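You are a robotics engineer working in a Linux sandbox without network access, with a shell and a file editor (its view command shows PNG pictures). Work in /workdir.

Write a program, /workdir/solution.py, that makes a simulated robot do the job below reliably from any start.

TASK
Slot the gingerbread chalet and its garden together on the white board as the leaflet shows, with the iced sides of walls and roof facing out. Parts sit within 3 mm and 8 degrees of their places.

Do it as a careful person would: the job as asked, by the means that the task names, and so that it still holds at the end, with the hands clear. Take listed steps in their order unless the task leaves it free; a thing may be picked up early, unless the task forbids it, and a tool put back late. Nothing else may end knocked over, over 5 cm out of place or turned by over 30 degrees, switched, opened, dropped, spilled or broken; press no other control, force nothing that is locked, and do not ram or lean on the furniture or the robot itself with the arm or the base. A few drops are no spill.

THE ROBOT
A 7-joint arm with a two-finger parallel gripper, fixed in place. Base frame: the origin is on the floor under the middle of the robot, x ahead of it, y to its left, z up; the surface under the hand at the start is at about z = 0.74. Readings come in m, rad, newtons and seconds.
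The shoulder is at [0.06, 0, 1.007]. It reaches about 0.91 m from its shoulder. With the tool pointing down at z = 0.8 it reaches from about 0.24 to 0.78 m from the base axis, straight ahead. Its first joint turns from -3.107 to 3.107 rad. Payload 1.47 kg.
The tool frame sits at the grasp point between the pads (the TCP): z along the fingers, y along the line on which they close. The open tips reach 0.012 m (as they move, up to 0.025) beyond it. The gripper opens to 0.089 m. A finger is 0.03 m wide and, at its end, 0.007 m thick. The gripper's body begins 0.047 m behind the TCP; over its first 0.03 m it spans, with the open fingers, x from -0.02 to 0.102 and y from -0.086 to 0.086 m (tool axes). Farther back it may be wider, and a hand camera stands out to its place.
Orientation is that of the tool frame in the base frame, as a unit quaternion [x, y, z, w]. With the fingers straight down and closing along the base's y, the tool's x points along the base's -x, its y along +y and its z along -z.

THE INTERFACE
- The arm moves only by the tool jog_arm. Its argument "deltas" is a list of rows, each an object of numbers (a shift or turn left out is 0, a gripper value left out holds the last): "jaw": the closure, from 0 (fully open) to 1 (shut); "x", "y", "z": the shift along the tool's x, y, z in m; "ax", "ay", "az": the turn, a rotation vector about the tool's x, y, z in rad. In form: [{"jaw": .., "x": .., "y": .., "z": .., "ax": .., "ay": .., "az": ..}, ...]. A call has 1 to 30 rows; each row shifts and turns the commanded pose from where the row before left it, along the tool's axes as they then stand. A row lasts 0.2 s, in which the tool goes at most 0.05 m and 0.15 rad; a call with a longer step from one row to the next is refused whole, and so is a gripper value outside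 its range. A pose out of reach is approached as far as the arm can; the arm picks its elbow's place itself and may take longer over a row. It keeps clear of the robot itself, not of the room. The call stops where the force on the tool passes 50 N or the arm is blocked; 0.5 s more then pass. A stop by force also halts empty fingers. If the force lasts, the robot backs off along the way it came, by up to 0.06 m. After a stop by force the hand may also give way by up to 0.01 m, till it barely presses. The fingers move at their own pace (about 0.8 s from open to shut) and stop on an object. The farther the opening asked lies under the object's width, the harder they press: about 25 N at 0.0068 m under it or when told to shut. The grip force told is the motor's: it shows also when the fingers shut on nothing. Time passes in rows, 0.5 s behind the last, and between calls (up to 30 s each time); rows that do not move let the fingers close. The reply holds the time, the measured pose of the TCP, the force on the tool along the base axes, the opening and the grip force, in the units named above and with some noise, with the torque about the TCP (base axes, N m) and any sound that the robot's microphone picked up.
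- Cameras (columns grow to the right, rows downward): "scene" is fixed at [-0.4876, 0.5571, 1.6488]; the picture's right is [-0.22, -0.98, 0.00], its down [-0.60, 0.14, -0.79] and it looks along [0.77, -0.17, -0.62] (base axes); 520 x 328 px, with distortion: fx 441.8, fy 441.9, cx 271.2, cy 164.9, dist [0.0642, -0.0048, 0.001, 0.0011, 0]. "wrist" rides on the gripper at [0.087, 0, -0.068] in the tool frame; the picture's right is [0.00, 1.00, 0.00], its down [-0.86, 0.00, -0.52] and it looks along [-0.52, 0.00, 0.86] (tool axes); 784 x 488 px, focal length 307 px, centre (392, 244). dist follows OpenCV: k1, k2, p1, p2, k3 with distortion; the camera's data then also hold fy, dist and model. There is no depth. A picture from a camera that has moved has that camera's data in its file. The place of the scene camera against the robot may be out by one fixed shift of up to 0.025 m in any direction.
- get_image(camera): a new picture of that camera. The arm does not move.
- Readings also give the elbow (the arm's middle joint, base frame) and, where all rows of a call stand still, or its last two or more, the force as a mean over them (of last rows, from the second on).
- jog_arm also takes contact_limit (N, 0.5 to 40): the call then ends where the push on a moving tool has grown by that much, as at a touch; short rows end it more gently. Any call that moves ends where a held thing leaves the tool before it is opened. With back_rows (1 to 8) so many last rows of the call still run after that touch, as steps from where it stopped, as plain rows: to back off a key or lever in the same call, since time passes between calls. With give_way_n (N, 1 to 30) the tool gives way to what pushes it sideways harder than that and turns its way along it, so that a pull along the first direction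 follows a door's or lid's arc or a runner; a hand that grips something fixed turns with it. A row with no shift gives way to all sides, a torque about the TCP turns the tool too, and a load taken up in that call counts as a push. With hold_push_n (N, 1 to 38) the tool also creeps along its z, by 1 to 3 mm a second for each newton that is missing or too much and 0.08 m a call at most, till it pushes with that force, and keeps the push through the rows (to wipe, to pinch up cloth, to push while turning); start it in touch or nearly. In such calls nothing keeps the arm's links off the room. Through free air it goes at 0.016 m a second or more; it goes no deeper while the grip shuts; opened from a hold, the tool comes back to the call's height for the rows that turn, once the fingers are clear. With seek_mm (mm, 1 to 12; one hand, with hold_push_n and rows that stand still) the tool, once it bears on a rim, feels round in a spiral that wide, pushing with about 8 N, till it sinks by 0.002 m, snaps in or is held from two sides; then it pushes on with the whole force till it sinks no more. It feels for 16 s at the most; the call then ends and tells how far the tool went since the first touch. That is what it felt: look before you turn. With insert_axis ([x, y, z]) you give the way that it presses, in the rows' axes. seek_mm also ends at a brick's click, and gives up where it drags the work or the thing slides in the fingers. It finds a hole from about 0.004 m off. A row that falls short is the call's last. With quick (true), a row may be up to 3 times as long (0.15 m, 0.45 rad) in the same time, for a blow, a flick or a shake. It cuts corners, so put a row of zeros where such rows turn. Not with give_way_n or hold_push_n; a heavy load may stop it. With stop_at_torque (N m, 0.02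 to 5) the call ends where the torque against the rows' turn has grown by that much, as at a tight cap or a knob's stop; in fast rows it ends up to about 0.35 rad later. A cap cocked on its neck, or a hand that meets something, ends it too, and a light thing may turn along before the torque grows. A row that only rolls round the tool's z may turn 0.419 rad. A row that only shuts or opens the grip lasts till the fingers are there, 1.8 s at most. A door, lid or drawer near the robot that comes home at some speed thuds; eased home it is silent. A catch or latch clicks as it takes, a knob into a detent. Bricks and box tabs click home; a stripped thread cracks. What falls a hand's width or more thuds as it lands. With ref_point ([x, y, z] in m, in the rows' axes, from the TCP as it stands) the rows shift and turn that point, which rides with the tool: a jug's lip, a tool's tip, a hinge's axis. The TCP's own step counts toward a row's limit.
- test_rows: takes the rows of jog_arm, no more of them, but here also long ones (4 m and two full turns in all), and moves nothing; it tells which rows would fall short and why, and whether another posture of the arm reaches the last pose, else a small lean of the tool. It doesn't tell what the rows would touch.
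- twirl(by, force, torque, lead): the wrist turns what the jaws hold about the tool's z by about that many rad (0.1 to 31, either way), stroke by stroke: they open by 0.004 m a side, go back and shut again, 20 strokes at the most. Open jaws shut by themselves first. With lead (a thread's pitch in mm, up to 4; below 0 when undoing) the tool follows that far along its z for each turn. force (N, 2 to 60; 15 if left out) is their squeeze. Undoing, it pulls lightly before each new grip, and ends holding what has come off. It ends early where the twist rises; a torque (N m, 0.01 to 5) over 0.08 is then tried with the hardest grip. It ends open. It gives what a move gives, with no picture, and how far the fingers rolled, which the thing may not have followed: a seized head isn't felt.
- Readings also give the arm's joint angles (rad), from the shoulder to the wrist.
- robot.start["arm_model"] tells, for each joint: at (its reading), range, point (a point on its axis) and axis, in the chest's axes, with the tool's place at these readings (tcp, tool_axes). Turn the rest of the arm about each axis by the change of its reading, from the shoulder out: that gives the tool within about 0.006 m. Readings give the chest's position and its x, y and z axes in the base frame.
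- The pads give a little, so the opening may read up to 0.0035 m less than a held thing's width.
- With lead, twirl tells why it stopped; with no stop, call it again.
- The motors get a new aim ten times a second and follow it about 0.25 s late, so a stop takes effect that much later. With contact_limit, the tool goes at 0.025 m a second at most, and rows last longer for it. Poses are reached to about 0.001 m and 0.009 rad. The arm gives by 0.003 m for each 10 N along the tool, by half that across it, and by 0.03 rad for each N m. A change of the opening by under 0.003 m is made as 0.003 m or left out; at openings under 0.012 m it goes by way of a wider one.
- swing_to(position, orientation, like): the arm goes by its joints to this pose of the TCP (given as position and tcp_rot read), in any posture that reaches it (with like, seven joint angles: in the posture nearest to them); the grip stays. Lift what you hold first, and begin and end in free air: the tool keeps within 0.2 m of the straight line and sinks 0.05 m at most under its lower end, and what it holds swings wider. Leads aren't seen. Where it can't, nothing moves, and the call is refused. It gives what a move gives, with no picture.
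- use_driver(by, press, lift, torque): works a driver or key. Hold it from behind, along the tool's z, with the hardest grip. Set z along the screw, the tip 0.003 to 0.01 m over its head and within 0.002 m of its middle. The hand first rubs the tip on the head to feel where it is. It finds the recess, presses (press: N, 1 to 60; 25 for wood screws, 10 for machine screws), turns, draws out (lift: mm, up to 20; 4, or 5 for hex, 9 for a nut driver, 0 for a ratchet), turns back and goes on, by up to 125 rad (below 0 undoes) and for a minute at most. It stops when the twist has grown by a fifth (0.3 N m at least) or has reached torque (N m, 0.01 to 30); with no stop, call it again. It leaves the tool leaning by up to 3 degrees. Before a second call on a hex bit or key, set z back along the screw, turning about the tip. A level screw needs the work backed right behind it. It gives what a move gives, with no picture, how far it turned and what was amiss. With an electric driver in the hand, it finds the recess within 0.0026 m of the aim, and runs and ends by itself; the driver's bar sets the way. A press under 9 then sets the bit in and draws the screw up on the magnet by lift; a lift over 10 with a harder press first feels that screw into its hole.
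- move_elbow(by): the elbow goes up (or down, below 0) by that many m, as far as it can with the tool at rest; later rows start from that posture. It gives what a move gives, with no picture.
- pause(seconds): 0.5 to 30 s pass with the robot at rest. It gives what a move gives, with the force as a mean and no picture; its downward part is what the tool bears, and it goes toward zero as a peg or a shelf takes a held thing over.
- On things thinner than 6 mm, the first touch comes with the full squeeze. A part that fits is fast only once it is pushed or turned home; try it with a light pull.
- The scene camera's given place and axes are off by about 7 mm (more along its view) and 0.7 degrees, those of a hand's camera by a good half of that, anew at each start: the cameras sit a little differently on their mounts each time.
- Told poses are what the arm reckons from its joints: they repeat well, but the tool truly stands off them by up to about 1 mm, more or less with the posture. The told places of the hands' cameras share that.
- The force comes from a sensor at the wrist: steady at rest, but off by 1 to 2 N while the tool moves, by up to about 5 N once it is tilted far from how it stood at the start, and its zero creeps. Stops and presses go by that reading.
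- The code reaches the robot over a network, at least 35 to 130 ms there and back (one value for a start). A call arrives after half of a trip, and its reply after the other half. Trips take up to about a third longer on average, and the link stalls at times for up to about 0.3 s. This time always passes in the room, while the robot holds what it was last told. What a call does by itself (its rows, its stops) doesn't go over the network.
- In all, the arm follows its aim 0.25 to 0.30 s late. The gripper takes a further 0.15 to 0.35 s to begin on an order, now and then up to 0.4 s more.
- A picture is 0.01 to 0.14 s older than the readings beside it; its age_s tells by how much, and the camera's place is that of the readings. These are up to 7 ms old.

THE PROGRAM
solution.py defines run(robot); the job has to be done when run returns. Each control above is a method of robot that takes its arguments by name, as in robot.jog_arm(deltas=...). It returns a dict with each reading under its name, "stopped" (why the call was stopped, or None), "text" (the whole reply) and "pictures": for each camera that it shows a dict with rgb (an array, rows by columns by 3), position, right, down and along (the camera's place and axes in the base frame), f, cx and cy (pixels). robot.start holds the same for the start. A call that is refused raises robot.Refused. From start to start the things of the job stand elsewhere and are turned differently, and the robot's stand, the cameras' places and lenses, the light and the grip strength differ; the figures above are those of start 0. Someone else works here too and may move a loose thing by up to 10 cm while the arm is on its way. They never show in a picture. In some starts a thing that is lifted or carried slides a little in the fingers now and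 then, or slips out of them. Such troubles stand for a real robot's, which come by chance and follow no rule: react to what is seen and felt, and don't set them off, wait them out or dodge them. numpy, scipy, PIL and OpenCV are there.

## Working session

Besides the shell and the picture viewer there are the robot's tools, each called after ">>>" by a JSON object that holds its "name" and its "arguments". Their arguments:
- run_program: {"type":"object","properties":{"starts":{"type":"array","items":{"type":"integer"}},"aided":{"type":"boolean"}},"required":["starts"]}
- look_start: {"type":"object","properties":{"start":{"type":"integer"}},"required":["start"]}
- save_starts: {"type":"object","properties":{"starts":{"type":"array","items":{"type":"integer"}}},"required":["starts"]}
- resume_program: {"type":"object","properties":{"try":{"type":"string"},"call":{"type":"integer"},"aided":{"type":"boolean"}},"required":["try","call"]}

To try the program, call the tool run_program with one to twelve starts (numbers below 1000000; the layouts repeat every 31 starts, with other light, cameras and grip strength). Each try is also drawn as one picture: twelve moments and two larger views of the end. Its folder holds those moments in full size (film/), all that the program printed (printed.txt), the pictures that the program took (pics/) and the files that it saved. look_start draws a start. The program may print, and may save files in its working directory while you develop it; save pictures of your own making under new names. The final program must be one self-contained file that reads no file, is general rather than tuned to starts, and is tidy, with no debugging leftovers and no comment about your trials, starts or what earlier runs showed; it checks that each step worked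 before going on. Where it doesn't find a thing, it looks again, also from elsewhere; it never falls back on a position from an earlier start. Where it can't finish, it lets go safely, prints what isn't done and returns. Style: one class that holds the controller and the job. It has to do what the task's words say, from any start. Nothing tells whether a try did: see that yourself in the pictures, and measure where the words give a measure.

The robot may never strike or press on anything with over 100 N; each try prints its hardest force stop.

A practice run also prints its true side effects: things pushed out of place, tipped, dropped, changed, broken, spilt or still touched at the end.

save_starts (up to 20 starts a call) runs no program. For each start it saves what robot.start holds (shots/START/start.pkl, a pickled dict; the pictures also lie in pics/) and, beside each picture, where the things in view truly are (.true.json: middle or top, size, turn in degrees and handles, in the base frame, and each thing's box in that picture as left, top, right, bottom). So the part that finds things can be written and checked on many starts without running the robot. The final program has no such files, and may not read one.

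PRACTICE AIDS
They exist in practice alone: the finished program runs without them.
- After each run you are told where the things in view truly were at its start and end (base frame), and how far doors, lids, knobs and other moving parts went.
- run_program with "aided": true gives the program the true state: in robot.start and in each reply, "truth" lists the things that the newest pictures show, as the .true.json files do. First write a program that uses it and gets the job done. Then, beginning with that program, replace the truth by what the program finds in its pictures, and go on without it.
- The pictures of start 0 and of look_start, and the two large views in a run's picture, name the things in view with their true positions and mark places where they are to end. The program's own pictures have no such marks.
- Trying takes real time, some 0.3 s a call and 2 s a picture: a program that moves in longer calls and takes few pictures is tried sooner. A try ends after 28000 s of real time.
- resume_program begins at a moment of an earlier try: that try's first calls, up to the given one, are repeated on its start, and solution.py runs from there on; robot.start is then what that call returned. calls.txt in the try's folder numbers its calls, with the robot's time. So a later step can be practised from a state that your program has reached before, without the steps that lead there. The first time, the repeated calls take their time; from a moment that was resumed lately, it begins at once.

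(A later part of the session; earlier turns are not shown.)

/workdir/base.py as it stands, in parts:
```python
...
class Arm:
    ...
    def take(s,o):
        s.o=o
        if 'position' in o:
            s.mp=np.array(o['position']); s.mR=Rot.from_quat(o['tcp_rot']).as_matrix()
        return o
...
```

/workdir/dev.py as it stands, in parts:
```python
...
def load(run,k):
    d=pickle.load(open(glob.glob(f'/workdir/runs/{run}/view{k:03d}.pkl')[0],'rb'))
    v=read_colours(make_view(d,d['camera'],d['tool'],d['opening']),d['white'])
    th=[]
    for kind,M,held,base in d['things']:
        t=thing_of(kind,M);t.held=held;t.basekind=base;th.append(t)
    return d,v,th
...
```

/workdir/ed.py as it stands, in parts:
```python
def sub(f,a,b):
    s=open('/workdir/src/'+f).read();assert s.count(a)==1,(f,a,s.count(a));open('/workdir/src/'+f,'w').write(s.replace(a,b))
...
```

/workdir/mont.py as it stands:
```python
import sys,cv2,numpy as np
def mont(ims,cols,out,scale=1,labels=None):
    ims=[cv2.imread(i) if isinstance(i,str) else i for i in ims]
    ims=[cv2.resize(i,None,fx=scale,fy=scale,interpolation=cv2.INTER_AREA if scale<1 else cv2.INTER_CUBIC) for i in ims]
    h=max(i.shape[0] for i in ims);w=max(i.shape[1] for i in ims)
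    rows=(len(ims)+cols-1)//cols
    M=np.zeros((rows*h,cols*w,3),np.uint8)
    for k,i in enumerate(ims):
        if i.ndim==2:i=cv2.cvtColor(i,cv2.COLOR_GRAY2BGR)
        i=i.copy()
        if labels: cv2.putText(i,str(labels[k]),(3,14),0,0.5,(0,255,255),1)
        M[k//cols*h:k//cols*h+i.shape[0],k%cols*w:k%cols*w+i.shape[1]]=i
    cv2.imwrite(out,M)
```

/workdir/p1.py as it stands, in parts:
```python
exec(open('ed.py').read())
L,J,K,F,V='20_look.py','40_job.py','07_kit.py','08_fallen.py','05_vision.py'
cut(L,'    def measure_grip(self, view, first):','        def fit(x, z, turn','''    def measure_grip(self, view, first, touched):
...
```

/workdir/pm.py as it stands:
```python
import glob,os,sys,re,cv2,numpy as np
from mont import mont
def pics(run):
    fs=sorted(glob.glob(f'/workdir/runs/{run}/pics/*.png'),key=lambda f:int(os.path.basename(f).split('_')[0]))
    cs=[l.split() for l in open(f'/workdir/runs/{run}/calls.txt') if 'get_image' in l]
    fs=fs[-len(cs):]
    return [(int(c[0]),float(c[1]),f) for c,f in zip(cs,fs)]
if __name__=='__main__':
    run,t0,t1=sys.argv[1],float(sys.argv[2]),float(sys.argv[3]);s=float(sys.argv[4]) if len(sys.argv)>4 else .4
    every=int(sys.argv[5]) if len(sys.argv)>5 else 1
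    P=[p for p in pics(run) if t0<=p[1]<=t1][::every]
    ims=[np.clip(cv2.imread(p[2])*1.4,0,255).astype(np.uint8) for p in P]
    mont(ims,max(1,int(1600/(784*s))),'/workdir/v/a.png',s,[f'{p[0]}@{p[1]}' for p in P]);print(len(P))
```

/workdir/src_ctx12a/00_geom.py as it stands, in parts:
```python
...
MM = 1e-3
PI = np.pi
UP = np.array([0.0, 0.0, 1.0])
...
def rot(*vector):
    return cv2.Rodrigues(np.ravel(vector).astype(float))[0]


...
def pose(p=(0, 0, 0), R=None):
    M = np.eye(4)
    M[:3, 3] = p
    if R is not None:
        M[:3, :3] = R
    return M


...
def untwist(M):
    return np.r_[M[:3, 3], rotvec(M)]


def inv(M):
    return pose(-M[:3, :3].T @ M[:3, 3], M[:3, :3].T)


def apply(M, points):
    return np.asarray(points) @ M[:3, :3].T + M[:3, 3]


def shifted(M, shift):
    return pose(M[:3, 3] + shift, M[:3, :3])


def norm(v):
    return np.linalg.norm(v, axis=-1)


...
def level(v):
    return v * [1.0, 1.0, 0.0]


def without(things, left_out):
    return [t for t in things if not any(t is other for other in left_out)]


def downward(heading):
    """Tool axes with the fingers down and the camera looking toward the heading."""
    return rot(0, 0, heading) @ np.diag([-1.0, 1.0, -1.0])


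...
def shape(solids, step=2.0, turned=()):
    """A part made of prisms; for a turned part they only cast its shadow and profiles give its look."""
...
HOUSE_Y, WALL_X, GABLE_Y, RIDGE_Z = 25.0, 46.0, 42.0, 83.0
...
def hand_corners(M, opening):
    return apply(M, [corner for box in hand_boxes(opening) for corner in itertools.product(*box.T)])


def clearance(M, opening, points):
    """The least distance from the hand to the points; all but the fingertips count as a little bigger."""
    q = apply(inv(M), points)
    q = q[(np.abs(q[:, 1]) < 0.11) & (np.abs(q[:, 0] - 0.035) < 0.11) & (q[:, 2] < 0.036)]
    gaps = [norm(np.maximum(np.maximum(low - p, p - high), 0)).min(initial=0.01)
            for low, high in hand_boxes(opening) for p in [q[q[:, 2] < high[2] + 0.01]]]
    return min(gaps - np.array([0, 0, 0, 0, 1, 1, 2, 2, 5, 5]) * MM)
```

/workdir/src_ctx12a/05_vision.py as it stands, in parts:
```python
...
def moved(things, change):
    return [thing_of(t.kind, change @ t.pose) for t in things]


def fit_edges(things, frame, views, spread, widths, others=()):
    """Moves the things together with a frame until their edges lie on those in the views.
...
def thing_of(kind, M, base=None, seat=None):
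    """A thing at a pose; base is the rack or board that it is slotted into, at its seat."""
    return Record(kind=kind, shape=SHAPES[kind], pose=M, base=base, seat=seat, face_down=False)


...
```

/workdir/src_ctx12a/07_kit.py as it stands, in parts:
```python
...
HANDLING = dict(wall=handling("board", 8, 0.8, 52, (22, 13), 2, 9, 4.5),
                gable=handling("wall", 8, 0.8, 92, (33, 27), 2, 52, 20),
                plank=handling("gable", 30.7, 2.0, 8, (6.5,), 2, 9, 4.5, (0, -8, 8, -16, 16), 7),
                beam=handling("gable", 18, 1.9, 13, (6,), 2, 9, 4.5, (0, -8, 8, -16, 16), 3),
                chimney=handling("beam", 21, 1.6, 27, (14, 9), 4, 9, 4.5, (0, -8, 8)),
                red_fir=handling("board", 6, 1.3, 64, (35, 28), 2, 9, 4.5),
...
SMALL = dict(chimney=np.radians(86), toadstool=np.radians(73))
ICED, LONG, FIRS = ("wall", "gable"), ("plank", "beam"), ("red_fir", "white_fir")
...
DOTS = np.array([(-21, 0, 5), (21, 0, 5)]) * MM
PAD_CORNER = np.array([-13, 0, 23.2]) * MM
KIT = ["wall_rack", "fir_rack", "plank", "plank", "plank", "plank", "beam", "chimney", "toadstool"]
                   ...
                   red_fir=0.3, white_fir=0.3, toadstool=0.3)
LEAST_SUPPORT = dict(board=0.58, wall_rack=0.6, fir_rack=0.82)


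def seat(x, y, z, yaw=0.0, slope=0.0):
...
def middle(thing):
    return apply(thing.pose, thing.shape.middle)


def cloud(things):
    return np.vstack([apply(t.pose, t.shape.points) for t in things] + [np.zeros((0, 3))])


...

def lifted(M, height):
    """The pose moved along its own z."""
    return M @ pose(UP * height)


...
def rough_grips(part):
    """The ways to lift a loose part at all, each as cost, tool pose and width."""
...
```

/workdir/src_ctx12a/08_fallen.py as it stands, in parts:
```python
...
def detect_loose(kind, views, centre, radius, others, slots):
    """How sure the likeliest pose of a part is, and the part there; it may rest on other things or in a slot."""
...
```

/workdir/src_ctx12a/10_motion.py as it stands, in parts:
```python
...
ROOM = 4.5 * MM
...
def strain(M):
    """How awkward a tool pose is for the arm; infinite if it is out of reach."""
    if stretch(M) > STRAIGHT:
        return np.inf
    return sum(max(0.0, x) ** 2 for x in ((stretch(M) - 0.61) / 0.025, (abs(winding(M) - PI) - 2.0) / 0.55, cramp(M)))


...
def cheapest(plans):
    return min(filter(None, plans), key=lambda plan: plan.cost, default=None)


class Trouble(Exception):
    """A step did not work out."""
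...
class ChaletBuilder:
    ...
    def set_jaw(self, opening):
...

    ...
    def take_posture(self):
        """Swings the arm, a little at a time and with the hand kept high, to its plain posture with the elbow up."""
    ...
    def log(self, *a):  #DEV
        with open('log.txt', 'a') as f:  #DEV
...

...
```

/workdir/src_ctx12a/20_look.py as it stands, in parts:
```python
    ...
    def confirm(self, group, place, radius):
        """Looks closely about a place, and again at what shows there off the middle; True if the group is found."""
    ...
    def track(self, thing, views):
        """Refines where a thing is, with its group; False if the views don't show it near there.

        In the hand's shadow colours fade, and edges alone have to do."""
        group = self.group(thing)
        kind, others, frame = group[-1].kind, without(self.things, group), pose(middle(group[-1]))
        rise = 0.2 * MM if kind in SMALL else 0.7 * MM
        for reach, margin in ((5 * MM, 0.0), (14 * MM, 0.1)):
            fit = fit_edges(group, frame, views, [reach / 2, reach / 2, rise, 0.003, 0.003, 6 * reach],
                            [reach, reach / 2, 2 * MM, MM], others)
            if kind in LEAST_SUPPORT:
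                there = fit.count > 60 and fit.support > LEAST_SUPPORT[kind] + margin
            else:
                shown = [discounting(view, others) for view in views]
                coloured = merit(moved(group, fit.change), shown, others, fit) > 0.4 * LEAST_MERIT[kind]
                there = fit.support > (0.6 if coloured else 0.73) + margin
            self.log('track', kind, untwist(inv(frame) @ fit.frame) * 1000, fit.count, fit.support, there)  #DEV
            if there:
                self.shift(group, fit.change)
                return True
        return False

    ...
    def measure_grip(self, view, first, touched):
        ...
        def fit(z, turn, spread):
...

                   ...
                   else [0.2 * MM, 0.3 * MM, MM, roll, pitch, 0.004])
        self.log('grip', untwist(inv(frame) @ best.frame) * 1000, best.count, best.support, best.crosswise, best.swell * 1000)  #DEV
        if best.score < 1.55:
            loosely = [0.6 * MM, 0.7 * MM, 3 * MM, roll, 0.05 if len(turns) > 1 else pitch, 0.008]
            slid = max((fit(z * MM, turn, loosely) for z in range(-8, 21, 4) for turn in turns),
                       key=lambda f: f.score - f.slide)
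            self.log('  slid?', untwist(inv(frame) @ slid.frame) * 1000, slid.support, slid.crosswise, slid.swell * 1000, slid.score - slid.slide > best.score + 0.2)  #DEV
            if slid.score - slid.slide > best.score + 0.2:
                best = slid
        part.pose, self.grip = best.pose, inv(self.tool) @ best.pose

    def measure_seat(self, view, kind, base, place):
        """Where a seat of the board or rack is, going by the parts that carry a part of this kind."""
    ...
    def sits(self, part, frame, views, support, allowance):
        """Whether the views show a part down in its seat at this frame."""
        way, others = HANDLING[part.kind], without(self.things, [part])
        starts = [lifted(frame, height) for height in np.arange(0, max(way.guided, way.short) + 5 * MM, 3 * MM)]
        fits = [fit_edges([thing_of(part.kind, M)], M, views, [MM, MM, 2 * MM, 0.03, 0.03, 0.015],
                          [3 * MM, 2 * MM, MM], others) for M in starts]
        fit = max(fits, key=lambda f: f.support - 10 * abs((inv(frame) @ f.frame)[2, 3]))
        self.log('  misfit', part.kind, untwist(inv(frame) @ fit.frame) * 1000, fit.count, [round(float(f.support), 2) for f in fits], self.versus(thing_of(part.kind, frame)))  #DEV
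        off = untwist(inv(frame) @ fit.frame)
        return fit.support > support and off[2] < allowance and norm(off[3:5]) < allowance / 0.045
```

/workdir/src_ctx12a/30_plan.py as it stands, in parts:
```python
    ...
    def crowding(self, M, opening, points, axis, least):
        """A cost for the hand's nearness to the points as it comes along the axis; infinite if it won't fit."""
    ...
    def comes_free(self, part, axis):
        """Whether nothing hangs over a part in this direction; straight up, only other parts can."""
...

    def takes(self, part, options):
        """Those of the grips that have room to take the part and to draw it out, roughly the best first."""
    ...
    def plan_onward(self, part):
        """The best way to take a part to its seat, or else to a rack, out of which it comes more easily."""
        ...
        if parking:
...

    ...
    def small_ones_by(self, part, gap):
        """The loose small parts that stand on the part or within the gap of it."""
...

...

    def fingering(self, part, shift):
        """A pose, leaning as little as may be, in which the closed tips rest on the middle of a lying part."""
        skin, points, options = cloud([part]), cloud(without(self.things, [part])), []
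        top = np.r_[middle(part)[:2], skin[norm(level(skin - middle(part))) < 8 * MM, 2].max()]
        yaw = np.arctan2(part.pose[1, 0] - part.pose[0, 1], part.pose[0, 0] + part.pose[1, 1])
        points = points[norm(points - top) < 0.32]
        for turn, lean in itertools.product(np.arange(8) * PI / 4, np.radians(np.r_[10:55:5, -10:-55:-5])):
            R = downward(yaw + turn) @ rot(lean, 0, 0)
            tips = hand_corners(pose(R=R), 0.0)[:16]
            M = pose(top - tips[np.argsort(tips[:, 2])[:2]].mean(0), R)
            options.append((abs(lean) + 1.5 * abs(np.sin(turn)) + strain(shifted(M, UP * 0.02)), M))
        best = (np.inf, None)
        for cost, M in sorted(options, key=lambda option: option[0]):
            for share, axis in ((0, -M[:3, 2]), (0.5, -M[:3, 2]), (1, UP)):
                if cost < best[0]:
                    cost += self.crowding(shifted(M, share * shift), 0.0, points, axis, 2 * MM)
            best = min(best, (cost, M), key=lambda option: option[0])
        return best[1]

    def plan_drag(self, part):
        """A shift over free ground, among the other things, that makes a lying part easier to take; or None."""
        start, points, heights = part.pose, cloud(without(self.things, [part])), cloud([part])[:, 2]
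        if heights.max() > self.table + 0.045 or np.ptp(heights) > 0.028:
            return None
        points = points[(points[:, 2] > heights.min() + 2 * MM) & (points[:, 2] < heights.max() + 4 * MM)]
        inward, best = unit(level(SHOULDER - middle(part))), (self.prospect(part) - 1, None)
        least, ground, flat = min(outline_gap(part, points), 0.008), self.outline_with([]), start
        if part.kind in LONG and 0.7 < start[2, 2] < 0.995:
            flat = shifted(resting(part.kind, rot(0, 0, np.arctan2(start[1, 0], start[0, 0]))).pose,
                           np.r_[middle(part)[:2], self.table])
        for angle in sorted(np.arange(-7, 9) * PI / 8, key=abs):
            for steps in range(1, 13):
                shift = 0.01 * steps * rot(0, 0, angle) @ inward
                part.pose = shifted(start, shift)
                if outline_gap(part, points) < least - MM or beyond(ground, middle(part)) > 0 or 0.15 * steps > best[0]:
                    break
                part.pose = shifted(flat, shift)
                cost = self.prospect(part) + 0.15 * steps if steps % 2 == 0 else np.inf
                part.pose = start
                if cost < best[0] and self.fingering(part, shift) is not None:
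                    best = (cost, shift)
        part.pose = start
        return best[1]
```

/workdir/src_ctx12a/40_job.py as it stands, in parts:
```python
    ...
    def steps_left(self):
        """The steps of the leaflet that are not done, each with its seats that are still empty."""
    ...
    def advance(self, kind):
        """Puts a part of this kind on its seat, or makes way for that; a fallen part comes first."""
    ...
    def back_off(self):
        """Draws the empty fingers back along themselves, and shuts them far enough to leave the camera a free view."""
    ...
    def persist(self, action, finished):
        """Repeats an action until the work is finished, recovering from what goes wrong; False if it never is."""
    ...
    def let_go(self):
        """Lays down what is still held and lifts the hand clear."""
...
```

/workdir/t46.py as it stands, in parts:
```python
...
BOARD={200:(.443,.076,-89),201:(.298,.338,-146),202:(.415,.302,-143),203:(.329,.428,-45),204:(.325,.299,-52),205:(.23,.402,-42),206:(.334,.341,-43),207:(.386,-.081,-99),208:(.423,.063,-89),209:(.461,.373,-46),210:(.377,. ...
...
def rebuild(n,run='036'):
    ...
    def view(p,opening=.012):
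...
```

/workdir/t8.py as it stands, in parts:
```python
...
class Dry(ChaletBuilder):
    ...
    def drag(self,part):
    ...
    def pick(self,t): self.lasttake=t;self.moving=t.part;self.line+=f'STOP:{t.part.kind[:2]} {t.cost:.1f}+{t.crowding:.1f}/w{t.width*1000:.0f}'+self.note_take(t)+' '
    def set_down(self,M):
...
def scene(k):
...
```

```bash
cd /workdir; cat > t63.py <<'E'
exec(open('/workdir/dev.py').read())
import re
from collections import defaultdict
S=defaultdict(list)
def yawed(t): return pose(middle(t),rot(0,0,np.arctan2(t.pose[1,0],t.pose[0,0])))
for run in sys.argv[2:]:
    run=run.split('/')[-1];k=0
    for l in open(f'runs/{run}/log.txt'):
        w=l.split()
        if len(w)<3: continue
        if w[1]=='view': k=int(w[2])
        if w[1]=='track' and w[-1]=='True' and w[2] in ('plank','beam','wall_rack','fir_rack'):
            d,v,th=load(run,k);kind=w[2]
            root=min((t for t in th if t.kind==kind and not t.basekind),key=lambda t:norm(level(middle(t)-d['tool'][:3,3]-.03*d['tool'][:3,2])))
            group=[t for t in th if t.basekind==kind]+[root];others=without(th,group)
            for s in (0,10,-20,42):
                ch=root.pose@pose([s*MM,0,0])@inv(root.pose);g=moved(group,ch);frame=yawed(g[-1]);reach=5*MM
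                f=fit_edges(g,frame,[v],[reach/2,reach/2,.7*MM,.003,.003,6*reach],[reach,reach/2,2*MM,MM],others)
                off=norm(middle(moved(g,f.change)[-1])-middle(root))
                if s==0 or off>3*MM: S[kind,s!=0].append((f.support,f.crosswise,run,k,s))
pickle.dump(dict(S),open(sys.argv[1],'wb'))
E
(python3 t63.py s1.pkl runs/039_* runs/038_* & python3 t63.py s2.pkl runs/031_* runs/029_*; wait) 2>&1 | tail; python3 - <<'E'
import pickle,numpy as np
a,b=pickle.load(open('/workdir/s1.pkl','rb')),pickle.load(open('/workdir/s2.pkl','rb'))
for k in sorted(a):
    L=a[k]+b.get(k,[]);x=np.array([l[:2] for l in L])
    print(k,len(L),'support',np.percentile(x[:,0],[0,2,10,50,90,98,100]).round(2),'cross',np.percentile(x[:,1],[0,2,10,50,90,98,100]).round(2))
    if not k[1]: print('    low',[(round(float(l[0]),2),round(float(l[1]),2),l[2],l[3]) for l in sorted(L,key=lambda l:l[1])[:4]])
E
```

```text
('beam', False) 73 support [0.87 0.88 0.91 0.95 0.98 0.98 0.99] cross [0.66 0.73 0.77 0.91 0.98 0.98 0.98]
    low [(0.87, 0.66, '031_start156', 76), (0.9, 0.73, '029_start19', 221), (0.9, 0.73, '029_start19', 233), (0.87, 0.75, '029_start19', 222)]
('beam', True) 219 support [0.53 0.56 0.58 0.64 0.7  0.76 0.79] cross [0.1  0.12 0.14 0.22 0.41 0.48 0.57]
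('fir_rack', False) 258 support [0.82 0.87 0.91 0.95 0.97 0.98 0.99] cross [0.44 0.57 0.66 0.79 0.89 0.95 0.98]
    low [(0.89, 0.44, '038_start211', 134), (0.9, 0.49, '031_start170', 121), (0.82, 0.51, '031_start155', 100), (0.94, 0.56, '039_start211', 107)]
('fir_rack', True) 773 support [0.36 0.43 0.5  0.66 0.82 0.87 0.93] cross [0.   0.08 0.12 0.19 0.3  0.39 0.6 ]
('plank', False) 307 support [0.69 0.78 0.82 0.87 0.93 0.96 0.99] cross [0.71 0.76 0.84 0.91 0.98 0.99 0.99]
    low [(0.96, 0.71, '031_start162', 50), (0.91, 0.71, '029_start19', 52), (0.75, 0.72, '038_start211', 46), (0.77, 0.73, '039_start214', 75)]
('plank', True) 921 support [0.37 0.4  0.46 0.57 0.66 0.73 0.87] cross [0.   0.12 0.17 0.25 0.36 0.43 0.54]
('wall_rack', False) 390 support [0.59 0.67 0.77 0.9  0.95 0.96 0.98] cross [0.58 0.68 0.75 0.9  0.96 0.98 0.99]
    low [(0.67, 0.58, '029_start23', 132), (0.76, 0.65, '029_start19', 41), (0.67, 0.65, '029_start23', 135), (0.72, 0.66, '029_start23', 133)]
('wall_rack', True) 1170 support [0.17 0.25 0.34 0.44 0.56 0.64 0.74] cross [0.   0.04 0.07 0.14 0.23 0.36 0.74]
```

```bash
cd /workdir && python3 - <<'E'
import pm,cv2,numpy as np
from mont import mont
P=[p for p in pm.pics('041_start316') if 800<p[1]<1700]
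print([(p[0],p[1]) for p in P])
P=[p for p in P if p[0] in (623,625,633,683,691,740,748,803,811,854,862,935,943,993,1007,1036,1069,1078)]
mont([np.clip(cv2.imread(p[2])*1.4,0,255).astype(np.uint8)[:420,140:640] for p in P],6,'/workdir/v/a.png',.53,[f'{p[0]}@{p[1]}' for p in P])
E
```

```text
[(623, 828.2), (625, 832.0), (627, 834.2), (629, 838.8), (633, 876.7), (681, 928.9), (683, 932.9), (685, 935.0), (687, 939.6), (691, 977.6), (738, 1028.3), (740, 1032.3), (742, 1034.5), (744, 1039.1), (748, 1076.8), (796, 1128.3), (803, 1137.3), (805, 1139.5), (807, 1144.1), (811, 1181.8), (852, 1228.5), (854, 1232.5), (856, 1234.6), (858, 1239.2), (862, 1276.8), (933, 1352.2), (935, 1356.2), (937, 1358.2), (939, 1362.6), (943, 1402.2), (993, 1459.5), (995, 1463.5), (997, 1465.7), (1003, 1474.8), (1007, 1513.4), (1036, 1548.8), (1038, 1552.8), (1040, 1555.0), (1042, 1559.5), (1046, 1598.1), (1069, 1627.6), (1071, 1631.4), (1073, 1633.6), (1075, 1638.2), (1078, 1673.6), (1080, 1678.9), (1091, 1691.9), (1093, 1694.2)]
```

View /workdir/v/a.png

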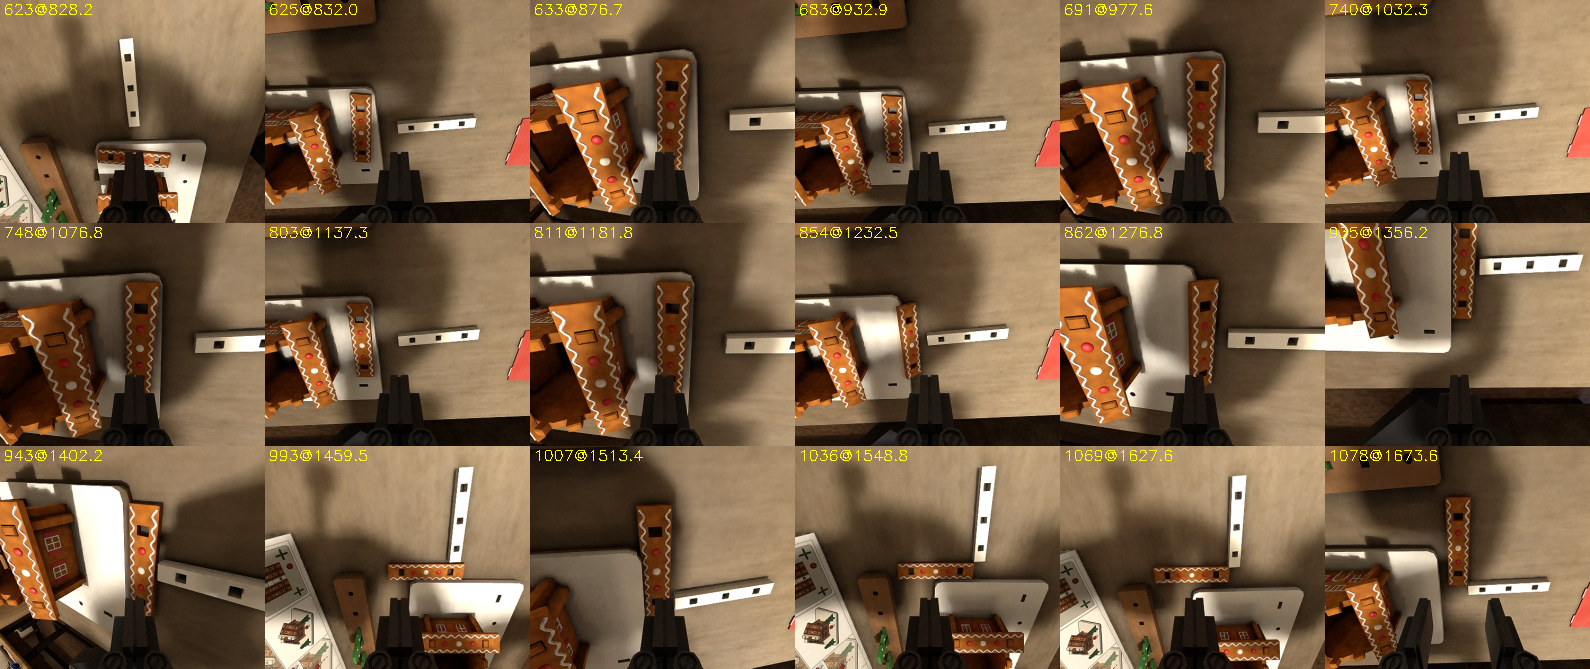

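```bash
cd /workdir && cat > t64.py <<'E'
exec(open('/workdir/dev.py').read())
from collections import defaultdict
S=defaultdict(list)
def sitfit(kind,frame,views,others):
    way=HANDLING[kind]
    starts = [lifted(frame, height) for height in np.arange(0, max(way.guided, way.short) + 5 * MM, 3 * MM)]
    fits = [fit_edges([thing_of(kind, M)], M, views, [MM, MM, 2 * MM, 0.03, 0.03, 0.015],[3 * MM, 2 * MM, MM], others) for M in starts]
    return max(fits, key=lambda f: f.support - 10 * abs((inv(frame) @ f.frame)[2, 3]))
if __name__=='__main__':
 for run in sys.argv[2:]:
    run=run.split('/')[-1];k=0;prev=''
    for l in open(f'runs/{run}/log.txt'):
        w=l.split()
        if len(w)<3: continue
        if w[1]=='view': k=int(w[2])
        if w[1]=='misfit' and w[2] in LONG and prev=='anchor':
            d,v,th=load(run,k);kind=w[2]
            p=min((t for t in th if t.kind==kind and t.basekind=='board'),key=lambda t:norm(np.cross(middle(t)-d['tool'][:3,3],d['tool'][:3,2])))
            f=sitfit(kind,p.pose,[v],without(th,[p]));S[kind,'secure'].append((f.support,f.crosswise,run,k))
            f=sitfit(kind,p.pose@pose([.02,0,0]),[v],without(th,[p]));S[kind,'secure false'].append((f.support,f.crosswise,run,k))
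        if w[1]=='share' and w[2]=='beam':
            L=[load(run,j) for j in range(k-3,k+1)];th=L[-1][2];V=[x[1] for x in L]
            for p in th:
                if p.kind in LONG and p.basekind=='board':
                    f=sitfit(p.kind,p.pose,V,without(th,[p]));S[p.kind,'inspect'].append((f.support,f.crosswise,run,k))
        prev=w[1]
 pickle.dump(dict(S),open(sys.argv[1],'wb'))
E
(python3 t64.py s1.pkl runs/039_* runs/038_* & python3 t64.py s2.pkl runs/031_* runs/030_*; wait) 2>&1 | tail; python3 - <<'E'
import pickle,numpy as np
a,b=pickle.load(open('/workdir/s1.pkl','rb')),pickle.load(open('/workdir/s2.pkl','rb'))
for k in sorted(a):
    L=a[k]+b.get(k,[]);x=np.array([l[:2] for l in L])
    print(k,len(L),'support',np.percentile(x[:,0],[0,2,10,50,90,98,100]).round(2),'cross',np.percentile(x[:,1],[0,2,10,50,90,98,100]).round(2))
    if 'false' not in k[1]: print('    low',[(round(float(l[0]),2),round(float(l[1]),2),l[2],l[3]) for l in sorted(L,key=lambda l:l[1])[:4]])
E
```

```text
('beam', 'inspect') 12 support [0.89 0.9  0.93 0.97 0.98 0.99 0.99] cross [0.87 0.87 0.88 0.96 0.99 0.99 0.99]
    low [(0.89, 0.87, '039_start211', 133), (0.93, 0.87, '038_start170', 119), (0.94, 0.93, '039_start214', 133), (0.96, 0.94, '038_start201', 146)]
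('beam', 'secure') 34 support [0.86 0.88 0.91 0.97 0.98 0.98 0.98] cross [0.79 0.79 0.89 0.96 0.98 0.98 0.98]
    low [(0.94, 0.79, '038_start201', 106), (0.9, 0.79, '031_start162', 119), (0.97, 0.88, '038_start149', 74), (0.86, 0.88, '031_start165', 101)]
('beam', 'secure false') 34 support [0.53 0.55 0.6  0.66 0.68 0.69 0.69] cross [0.12 0.13 0.15 0.18 0.27 0.37 0.38]
('plank', 'inspect') 48 support [0.76 0.76 0.85 0.94 0.97 0.98 0.98] cross [0.72 0.79 0.89 0.95 0.98 0.99 0.99]
    low [(0.76, 0.72, '039_start211', 133), (0.76, 0.79, '039_start211', 133), (0.88, 0.85, '038_start170', 119), (0.92, 0.88, '039_start214', 133)]
('plank', 'secure') 135 support [0.71 0.76 0.82 0.92 0.97 0.98 0.98] cross [0.46 0.65 0.75 0.92 0.98 0.98 0.99]
    low [(0.81, 0.46, '030_start127', 84), (0.8, 0.59, '038_start170', 46), (0.71, 0.65, '039_start211', 54), (0.75, 0.66, '039_start211', 66)]
('plank', 'secure false') 135 support [0.52 0.55 0.58 0.63 0.69 0.75 0.76] cross [0.11 0.17 0.21 0.28 0.44 0.55 0.63]
```

```bash
cd /workdir && python3 - <<'E'
import glob,numpy as np
from collections import defaultdict
S=defaultdict(list)
for f in sorted(glob.glob('runs/03[0189]_*/log.txt')):
    kind=None;first=False;L=[l.split() for l in open(f)]
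    for i,w in enumerate(L):
        if len(w)<3: continue
        if w[1]=='PLAN': kind=w[2];first=True
        if w[1]=='grip':
            s,c=float(w[-3]),float(w[-2])
            n=L[i+1]
            if n[1]=='slid?' and n[-1]=='True': s,c=float(n[-4]),float(n[-3])
            S[kind,first].append((s,c,f[5:-8],w[0]));first=False
for k in sorted(S):
    L=S[k];x=np.array([l[:2] for l in L])
    print(k,len(L),'support',np.percentile(x[:,0],[0,2,10,50]).round(2),'cross',np.percentile(x[:,1],[0,2,10,50]).round(2),sorted(L,key=lambda l:l[1])[:2])
E
```

```text
('beam', False) 72 support [0.82 0.89 0.93 0.96] cross [0.73 0.76 0.84 0.91] [(0.88, 0.73, '031_start156', '810.9'), (0.82, 0.73, '031_start156', '828.7')]
('beam', True) 34 support [0.92 0.92 0.93 0.97] cross [0.73 0.76 0.86 0.92] [(0.93, 0.73, '031_start156', '809.6'), (0.97, 0.77, '038_start211', '856.9')]
('chimney', False) 118 support [0.66 0.73 0.79 0.9 ] cross [0.63 0.65 0.7  0.84] [(0.72, 0.63, '038_start149', '1080.9'), (0.95, 0.64, '031_start161', '861.6')]
('chimney', True) 54 support [0.61 0.63 0.76 0.87] cross [0.58 0.71 0.76 0.85] [(0.61, 0.58, '039_start211', '1126.1'), (0.88, 0.71, '030_start142', '1446.2')]
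('gable', False) 144 support [0.74 0.82 0.85 0.9 ] cross [0.44 0.54 0.61 0.74] [(0.83, 0.44, '039_start214', '429.4'), (0.82, 0.52, '039_start211', '427.9')]
('gable', True) 68 support [0.83 0.84 0.86 0.91] cross [0.56 0.57 0.62 0.74] [(0.85, 0.56, '038_start170', '252.1'), (0.86, 0.56, '039_start214', '467.8')]
('plank', False) 327 support [0.82 0.86 0.9  0.94] cross [0.75 0.82 0.88 0.93] [(0.92, 0.75, '031_start156', '579.7'), (0.92, 0.77, '038_start170', '471.5')]
('plank', True) 140 support [0.79 0.82 0.85 0.9 ] cross [0.72 0.77 0.84 0.92] [(0.83, 0.72, '031_start162', '1103.2'), (0.79, 0.74, '030_start126', '532.0')]
('red_fir', False) 158 support [0.7  0.77 0.84 0.9 ] cross [0.32 0.37 0.56 0.74] [(0.75, 0.32, '031_start155', '1062.5'), (0.85, 0.37, '031_start155', '1069.5')]
('red_fir', True) 70 support [0.8  0.8  0.83 0.89] cross [0.42 0.44 0.56 0.72] [(0.81, 0.42, '039_start211', '1179.0'), (0.8, 0.42, '039_start212', '1049.9')]
('toadstool', False) 90 support [0.57 0.64 0.7  0.8 ] cross [0.62 0.64 0.71 0.86] [(0.65, 0.62, '030_start133', '1396.5'), (0.67, 0.62, '039_start214', '1682.8')]
('toadstool', True) 44 support [0.57 0.6  0.7  0.82] cross [0.52 0.61 0.71 0.84] [(0.57, 0.52, '031_start156', '672.2'), (0.62, 0.62, '031_start167', '812.4')]
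('wall', False) 154 support [0.9  0.92 0.94 0.97] cross [0.52 0.61 0.67 0.79] [(0.94, 0.52, '031_start168', '151.6'), (0.94, 0.6, '039_start217', '171.8')]
('wall', True) 68 support [0.92 0.92 0.94 0.96] cross [0.57 0.7  0.73 0.84] [(0.93, 0.57, '039_start217', '166.8'), (0.92, 0.7, '031_start156', '139.0')]
('white_fir', False) 159 support [0.6  0.65 0.74 0.86] cross [0.12 0.18 0.35 0.59] [(0.78, 0.12, '039_start217', '980.0'), (0.75, 0.12, '039_start217', '1065.5')]
('white_fir', True) 65 support [0.84 0.84 0.86 0.9 ] cross [0.35 0.38 0.41 0.59] [(0.87, 0.35, '038_start211', '1686.1'), (0.86, 0.38, '031_start165', '1156.9')]
```

```bash
cd /workdir && python3 - <<'E'
exec(open('ed.py').read())
sub('07_kit.py','''LEAST_SUPPORT = dict(board=0.58, wall_rack=0.6, fir_rack=0.82)
''','''LEAST_SUPPORT = dict(board=0.58, wall_rack=0.6, fir_rack=0.82)
LEAST_CROSSWISE = dict(plank=0.55, beam=0.55, wall_rack=0.4, fir_rack=0.35)
''')
sub('07_kit.py','''def lifted(M, height):''','''def ends_agree(kind, fit):
    """Whether the edges across a long thing fit too; those along it would do so wherever it had slid lengthwise."""
    return fit.crosswise >= LEAST_CROSSWISE.get(kind, 0.0)


def lifted(M, height):''')
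sub('20_look.py','''        kind, others, frame = group[-1].kind, without(self.things, group), pose(middle(group[-1]))
        rise = 0.2 * MM if kind in SMALL else 0.7 * MM
''','''        root, others = group[-1], without(self.things, group)
        kind, frame = root.kind, pose(middle(root), rot(0, 0, np.arctan2(root.pose[1, 0], root.pose[0, 0])))
        rise = 0.2 * MM if kind in SMALL else 0.7 * MM
''')
sub('20_look.py','''fit.count, fit.support, there)  #DEV
            if there:
''','''fit.count, fit.crosswise, fit.support, there and ends_agree(kind, fit))  #DEV
            if there and ends_agree(kind, fit):
''')
sub('20_look.py','''                best = slid
''','''                best = slid
        if not ends_agree(part.kind, best):
            raise Trouble(f"the {part.kind} is not held as it should be")
''')
sub('20_look.py','''        return fit.support > support and off[2] < allowance and norm(off[3:5]) < allowance / 0.045''','''        return (fit.support > support and ends_agree(part.kind, fit)
                and off[2] < allowance and norm(off[3:5]) < allowance / 0.045)''')
E
cat > t65.py <<'E'
from t46 import *
from collections import Counter
BOARD.update({316:(.282,.416,-47),312:(.433,.282,32),320:(.394,.306,-43)})
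me=rebuild(316,'041');me.blocked=[];me.missing=[];me.held=None;me.surveyed=True
exec(open('/workdir/t16.py').read().split("if __name__=='__main__':\n    ims")[0])
b=scene(6)
while sum(t.kind=='plank' and t.base is b.board for t in b.things)<3 or [t for t in b.things if t.kind=='toadstool'][0].base is None: b.advance(next(b.steps_left()).kind)
print(b.line)
p=[t for t in b.things if t.kind=='plank' and t.base is None][0];b.vacant.append(p.pose)
out=[]
for ks in ((623,625,627,629),(852,854,856,858),(933,935,937,939),(993,995,997,1003),(1036,1038,1040,1042)):
    V=[me.view(q,0.0) for q in me.P if q[0] in ks]
    s,th=detect_loose('plank',V,np.array([.38,.37,.74]),.1,without(b.things,[p]),[]);p.pose=th[0].pose;out.append(p.pose)
    print(ks[0],round(s,2),untwist(inv(b.board.pose)@p.pose)*1000)
    o=list(rough_grips(p));reach=[x for x in o if strain(x[1])<np.inf];why=Counter()
    for c,M,w in reach:
        hit=[t.kind if t is not p else 'self' for t in b.things if min(clearance(shifted(M,UP*h),w+2*ROOM,cloud([t])) for h in (0,.015,.04))<MM]
        why[tuple(sorted(set(hit)))]+=1
    sh=b.plan_drag(p)
    print('  ',len(o),'reach',len(reach),'free',b.comes_free(p,UP),'takes',len(list(b.takes(p,o))),dict(why),'drag',sh is not None and (sh@b.board.pose[:3,:3]*1000,(b.fingering(p,sh)[:3,2])@b.board.pose[:3,:3]))
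pickle.dump((b.things,b.vacant,out),open('/workdir/c316.pkl','wb'))
E
python3 t65.py; grep -n "def hand_boxes" -A32 src/00_geom.py
```

```text
6: .......PARK:to 0.1 
623 1.33 [ 102.91   30.6     0.24    0.6    -0.29 1455.39]
   36 reach 36 free True takes 0 {('gable', 'plank', 'wall'): 30, ('gable', 'plank'): 6} drag (array([59.67,  6.25,  0.  ]), array([-0.26,  0.03, -0.97]))
852 1.34 [ 135.26   23.83   -4.99  598.33  606.39 1491.48]
   36 reach 36 free True takes 0 {(): 16, ('beam',): 20} drag (array([   3.78, -119.94,    0.  ]), array([-0.17, -0.  , -0.98]))
933 1.16 [ 145.68   22.32  -15.53   -3.01    4.12 1577.51]
   36 reach 36 free True takes 0 {('board',): 20, ('beam', 'board'): 16} drag (array([-1.53, 99.99,  0.  ]), array([-0.64, -0.  , -0.77]))
993 1.34 [ 144.51   74.05  -15.78   -1.37    0.79 1586.3 ]
   36 reach 36 free True takes 4 {('beam', 'board'): 12, ('board',): 20, (): 4} drag (array([-0.64, 39.99,  0.  ]), array([ 0.17,  0.  , -0.98]))
1036 1.29 [ 144.96   99.81  -15.82    0.53   -0.36 1586.85]
   36 reach 36 free True takes 12 {('beam', 'board'): 4, ('board',): 20, (): 12} drag (array([20.  ,  0.29,  0.  ]), array([ 0.17,  0.  , -0.98]))
258:def hand_boxes(opening):
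259-    """Low and high corners of the boxes that hold the fingers, the gripper and its camera, in tool axes."""
260-    gap, tip = opening / 2 / MM, tip_length(opening) / MM
261-    finger = [(15.5, gap, gap + 7.5, tip - 20, tip), (16, gap, gap + 13, tip - 39, tip - 20),
262-              (16, gap, gap + 22, tip - 50, tip - 39), (18, gap, gap + 34, -47, tip - 50)]
263-    boxes = [[(-w, min(s * a, s * b), top), (w, max(s * a, s * b), end)]
264-             for w, a, b, top, end in finger for s in (-1, 1)]
265-    wide = max(50, gap + 42)
266-    return np.array(boxes + [[(-22, -wide, -77), (102, wide, -47)], [(-45, -62, -250), (115, 62, -77)]]) * MM
267-
268-
269-def hand_corners(M, opening):
270-    return apply(M, [corner for box in hand_boxes(opening) for corner in itertools.product(*box.T)])
271-
272-
273-def clearance(M, opening, points):
274-    """The least distance from the hand to the points; all but the fingertips count as a little bigger."""
275-    q = apply(inv(M), points)
276-    q = q[(np.abs(q[:, 1]) < 0.11) & (np.abs(q[:, 0] - 0.035) < 0.11) & (q[:, 2] < 0.036)]
277-    gaps = [norm(np.maximum(np.maximum(low - p, p - high), 0)).min(initial=0.01)
278-            for low, high in hand_boxes(opening) for p in [q[q[:, 2] < high[2] + 0.01]]]
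279-    return min(gaps - np.array([0, 0, 0, 0, 1, 1, 2, 2, 5, 5]) * MM)
```

```bash
cd /workdir; grep -n "plank\|beam" src/00_geom.py; sed -n '/^def plank/,/^$/p;/^def holed/,/^$/p' src/00_geom.py; cat exp.sh; cat e17.py
```

```text
229:    plank=shape([prism(rect(0, 0, 130, 30.7), 0, 8, GINGER, holes=[rect(s * GABLE_Y, 0, 9.3, 12.5) for s in (-1, 1)])]),
230:    beam=shape([prism(rect(0, 0, 130, 18), 0, 13, WHITE,
#!/bin/bash
cd /workdir; cat src/*.py $1 > solution.py; python3 -c "import ast;ast.parse(open('solution.py').read())"


class Tester(ChaletBuilder):
    """Firs only: opens the fingers near the rack, to practise the recovery."""

    def carry(self, plan):
        if not hasattr(self, 'done_drops'):
            self.done_drops = []
            self.rng = np.random.default_rng(int(self.board.pose[0, 3] * 1e6))
            self.vacant = [self.board.pose @ pose([x, 0.05, 0]) for x in (-0.09, 0.09)]
            points, ground = cloud(self.things), self.outline_with([])
            for r, az in itertools.product(np.arange(0.36, 0.68, 0.02), np.arange(-0.1, 1.3, 0.04)):
                p = polar(az, r, self.table)
                if beyond(ground, p) < 0 and norm(level(points - p)).min() > 0.05 and all(norm(M[:3, 3] - p) > 0.1 for M in self.vacant):
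                    self.vacant.append(pose(p))
            self.log('SPOTS', len(self.vacant))
        kind = plan.take.part.kind
        key = (kind, sum(t.kind == kind and t.base is self.board for t in self.things))
        self.to_drop = plan.base is self.board and key not in self.done_drops and key
        return super().carry(plan)

    def travel(self, goal, roughly=False):
        if self.held is not None and getattr(self, 'to_drop', None):
            self.done_drops.append(self.to_drop)
            self.to_drop = None
            self.move(within_reach(shifted(self.aim, UP * 0.06)))
            self.move(within_reach(shifted(self.aim, np.r_[self.rng.uniform(-0.03, 0.03, 2), 0])))
            self.move(within_reach(self.aim @ pose(R=rot(self.rng.choice([-0.3, 0.3]), 0, 0))))
            width = self.opening
            self.set_jaw(width + 0.006)
            self.set_jaw(width - 0.002)
            self.log('DROP', self.held.kind, self.tool[:3, 3])
            raise Trouble('test drop')
        return super().travel(goal, roughly)

    def sweep(self):
        self.sweeps = getattr(self, 'sweeps', 0) + bool(self.missing)
        if self.sweeps < 9:
            super().sweep()

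    def finish(self):
        return True


def run(robot):
    STEPS[:] = STEPS[6:8]
    Tester(robot).build()
```

```bash
cd /workdir && sed -n 229,232p src/00_geom.py; python3 - <<'E'
exec(open('ed.py').read())
old=open('src/30_plan.py').read()
a=old.index('    def fingering');b=old.index('    def plan_drag')
open('old_fingering.txt','w').write(old[a:b])
new='''    def fingering(self, part, shift):
        """A pose, leaning as little as may be, in which the closed tips bear on a lying part.

        They hook a corner into a hole if there is one, and else rest with an edge on its middle."""
        skin, points, options = cloud([part]), cloud(without(self.things, [part])), []
        points = points[norm(points - middle(part)) < 0.36]
        yaw = np.arctan2(part.pose[1, 0] - part.pose[0, 1], part.pose[0, 0] + part.pose[1, 1])
        holes = HOLES.get(part.kind, []) * int(part.pose[2, 2] > 0.7)
        for along, pitch in list(itertools.product(holes, (0.3, -0.3))) or [(0.0, 0.0)]:
            spot = middle(part) + along * MM * part.pose[:3, 0]
            spot[2] = skin[norm(level(skin - spot)) < 9 * MM, 2].max()
            for turn, lean in itertools.product(np.arange(8) * PI / 4, np.radians(np.r_[15:55:5, -15:-55:-5])):
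                R = downward(yaw + turn) @ rot(lean, 0, 0) @ rot(0, pitch, 0)
                tips = hand_corners(pose(R=R), 0.0)[:16]
                M = pose(spot - tips[tips[:, 2] < tips[:, 2].min() + MM].mean(0), R)
                options.append((abs(lean) + 1.5 * abs(np.sin(turn)) + strain(shifted(M, UP * 0.02)), M))
        best = (np.inf, None)
        for cost, M in sorted(options, key=lambda option: option[0]):
            for share, axis in ((0, -M[:3, 2]), (0.5, -M[:3, 2]), (1, UP)):
                if cost < best[0]:
                    cost += self.crowding(shifted(M, share * shift), 0.0, points, axis, 2 * MM)
            best = min(best, (cost, M), key=lambda option: option[0])
        return best[1]

'''
open('src/30_plan.py','w').write(old[:a]+new+old[b:])
sub('07_kit.py','''PAD_CORNER =''','''HOLES = dict(plank=[-GABLE_Y, GABLE_Y], beam=[0.0])
PAD_CORNER =''')
open('e18.py','w').write('''

class Tester(ChaletBuilder):
'''+open('old_fingering.txt').read().replace('def fingering','def old_fingering')+'''
    def fingering(self, part, shift):
        return super().fingering(part, shift) if self.hook else self.old_fingering(part, shift)

    def plan_drag(self, part):
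        return self.wish

    def relocate(self, part):
        self.things = without(self.things, [part]);self.missing=[[part]]
        self.confirm(self.missing[0], middle(part), 0.07)

    def trial(self, part, shift, hook):
        self.hook, self.wish, before = hook, np.array(shift), part.pose
        try:
            self.drag(part)
        except Trouble as e:
            print('trouble', e);self.back_off();self.relocate(part)
        d = apply(part.pose, part.shape.middle) - apply(before, part.shape.middle)
        print(part.kind, 'z %.3f' % before[2, 3], 'hook' if hook else 'edge', 'asked', np.round(self.wish @ before[:3, :3] * 1000), 'got', np.round(d @ before[:3, :3] * 1000), 'turn', round(np.degrees(np.arcsin(np.cross(before[:3, 0], part.pose[:3, 0])[2]))))

    def build(self):
        self.take_posture()
        self.set_jaw(0.012)
        self.persist(self.survey, lambda: self.surveyed)
        beam = [t for t in self.things if t.kind == 'beam'][0]
        self.hook = True
        shift = ChaletBuilder.plan_drag(self, beam)
        if shift is not None:
            self.trial(beam, shift, True)
        plan = cheapest(self.plan_onward(t) for t in self.things if t.kind == 'plank' and not self.small_ones_by(t, 0.01))
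        part = plan.take.part
        self.pick(plan.take)
        spots = [self.board.pose @ pose([0, 0, 0], rot(0, 0, k * PI / 2)) for k in range(4)]
        self.set_down(min(spots, key=lambda M: strain(M @ inv(self.grip))))
        self.relocate(part)
        x, y = part.pose[:3, 0].copy(), part.pose[:3, 1].copy()
        for hook in (False, True):
            for d in (y, -y, x, -x):
                self.trial(part, level(0.04 * d), hook)
        self.let_go()


def run(robot):
    Tester(robot).build()
''')
E
./exp.sh e18.py; time python3 t8.py 2 21 30
```

```text
    plank=shape([prism(rect(0, 0, 130, 30.7), 0, 8, GINGER, holes=[rect(s * GABLE_Y, 0, 9.3, 12.5) for s in (-1, 1)])]),
    beam=shape([prism(rect(0, 0, 130, 18), 0, 13, WHITE,
                      holes=[rect(s * GABLE_Y, 0, 9.3, 8.5) for s in (-1, 1)] + [rect(0, 0, 8.5, 8.5)])]),
    red_fir=shape([prism(mirrored([(7, -9), (8, -8), (8, 0)] + FIR_SIDE + [(5, 64), (3.4, 61.5), (3.4, 32)]),
2: ...../p20..pl 4.6/p20 DRAG:be 120/l34 .ch 0.0 ....to 0.8/p10  [5s]
21: ........DRAG:be 60/l23 .ch 0.0 ....to 5.1/p10  [11s]
30: .......DRAG:pl 60/l23 pl 4.0/p10 /p20.ch 0.3 ./p20../p10.to 3.3/p10  [11s]
real	0m27.313s
user	0m27.517s
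sys	0m0.127s
```

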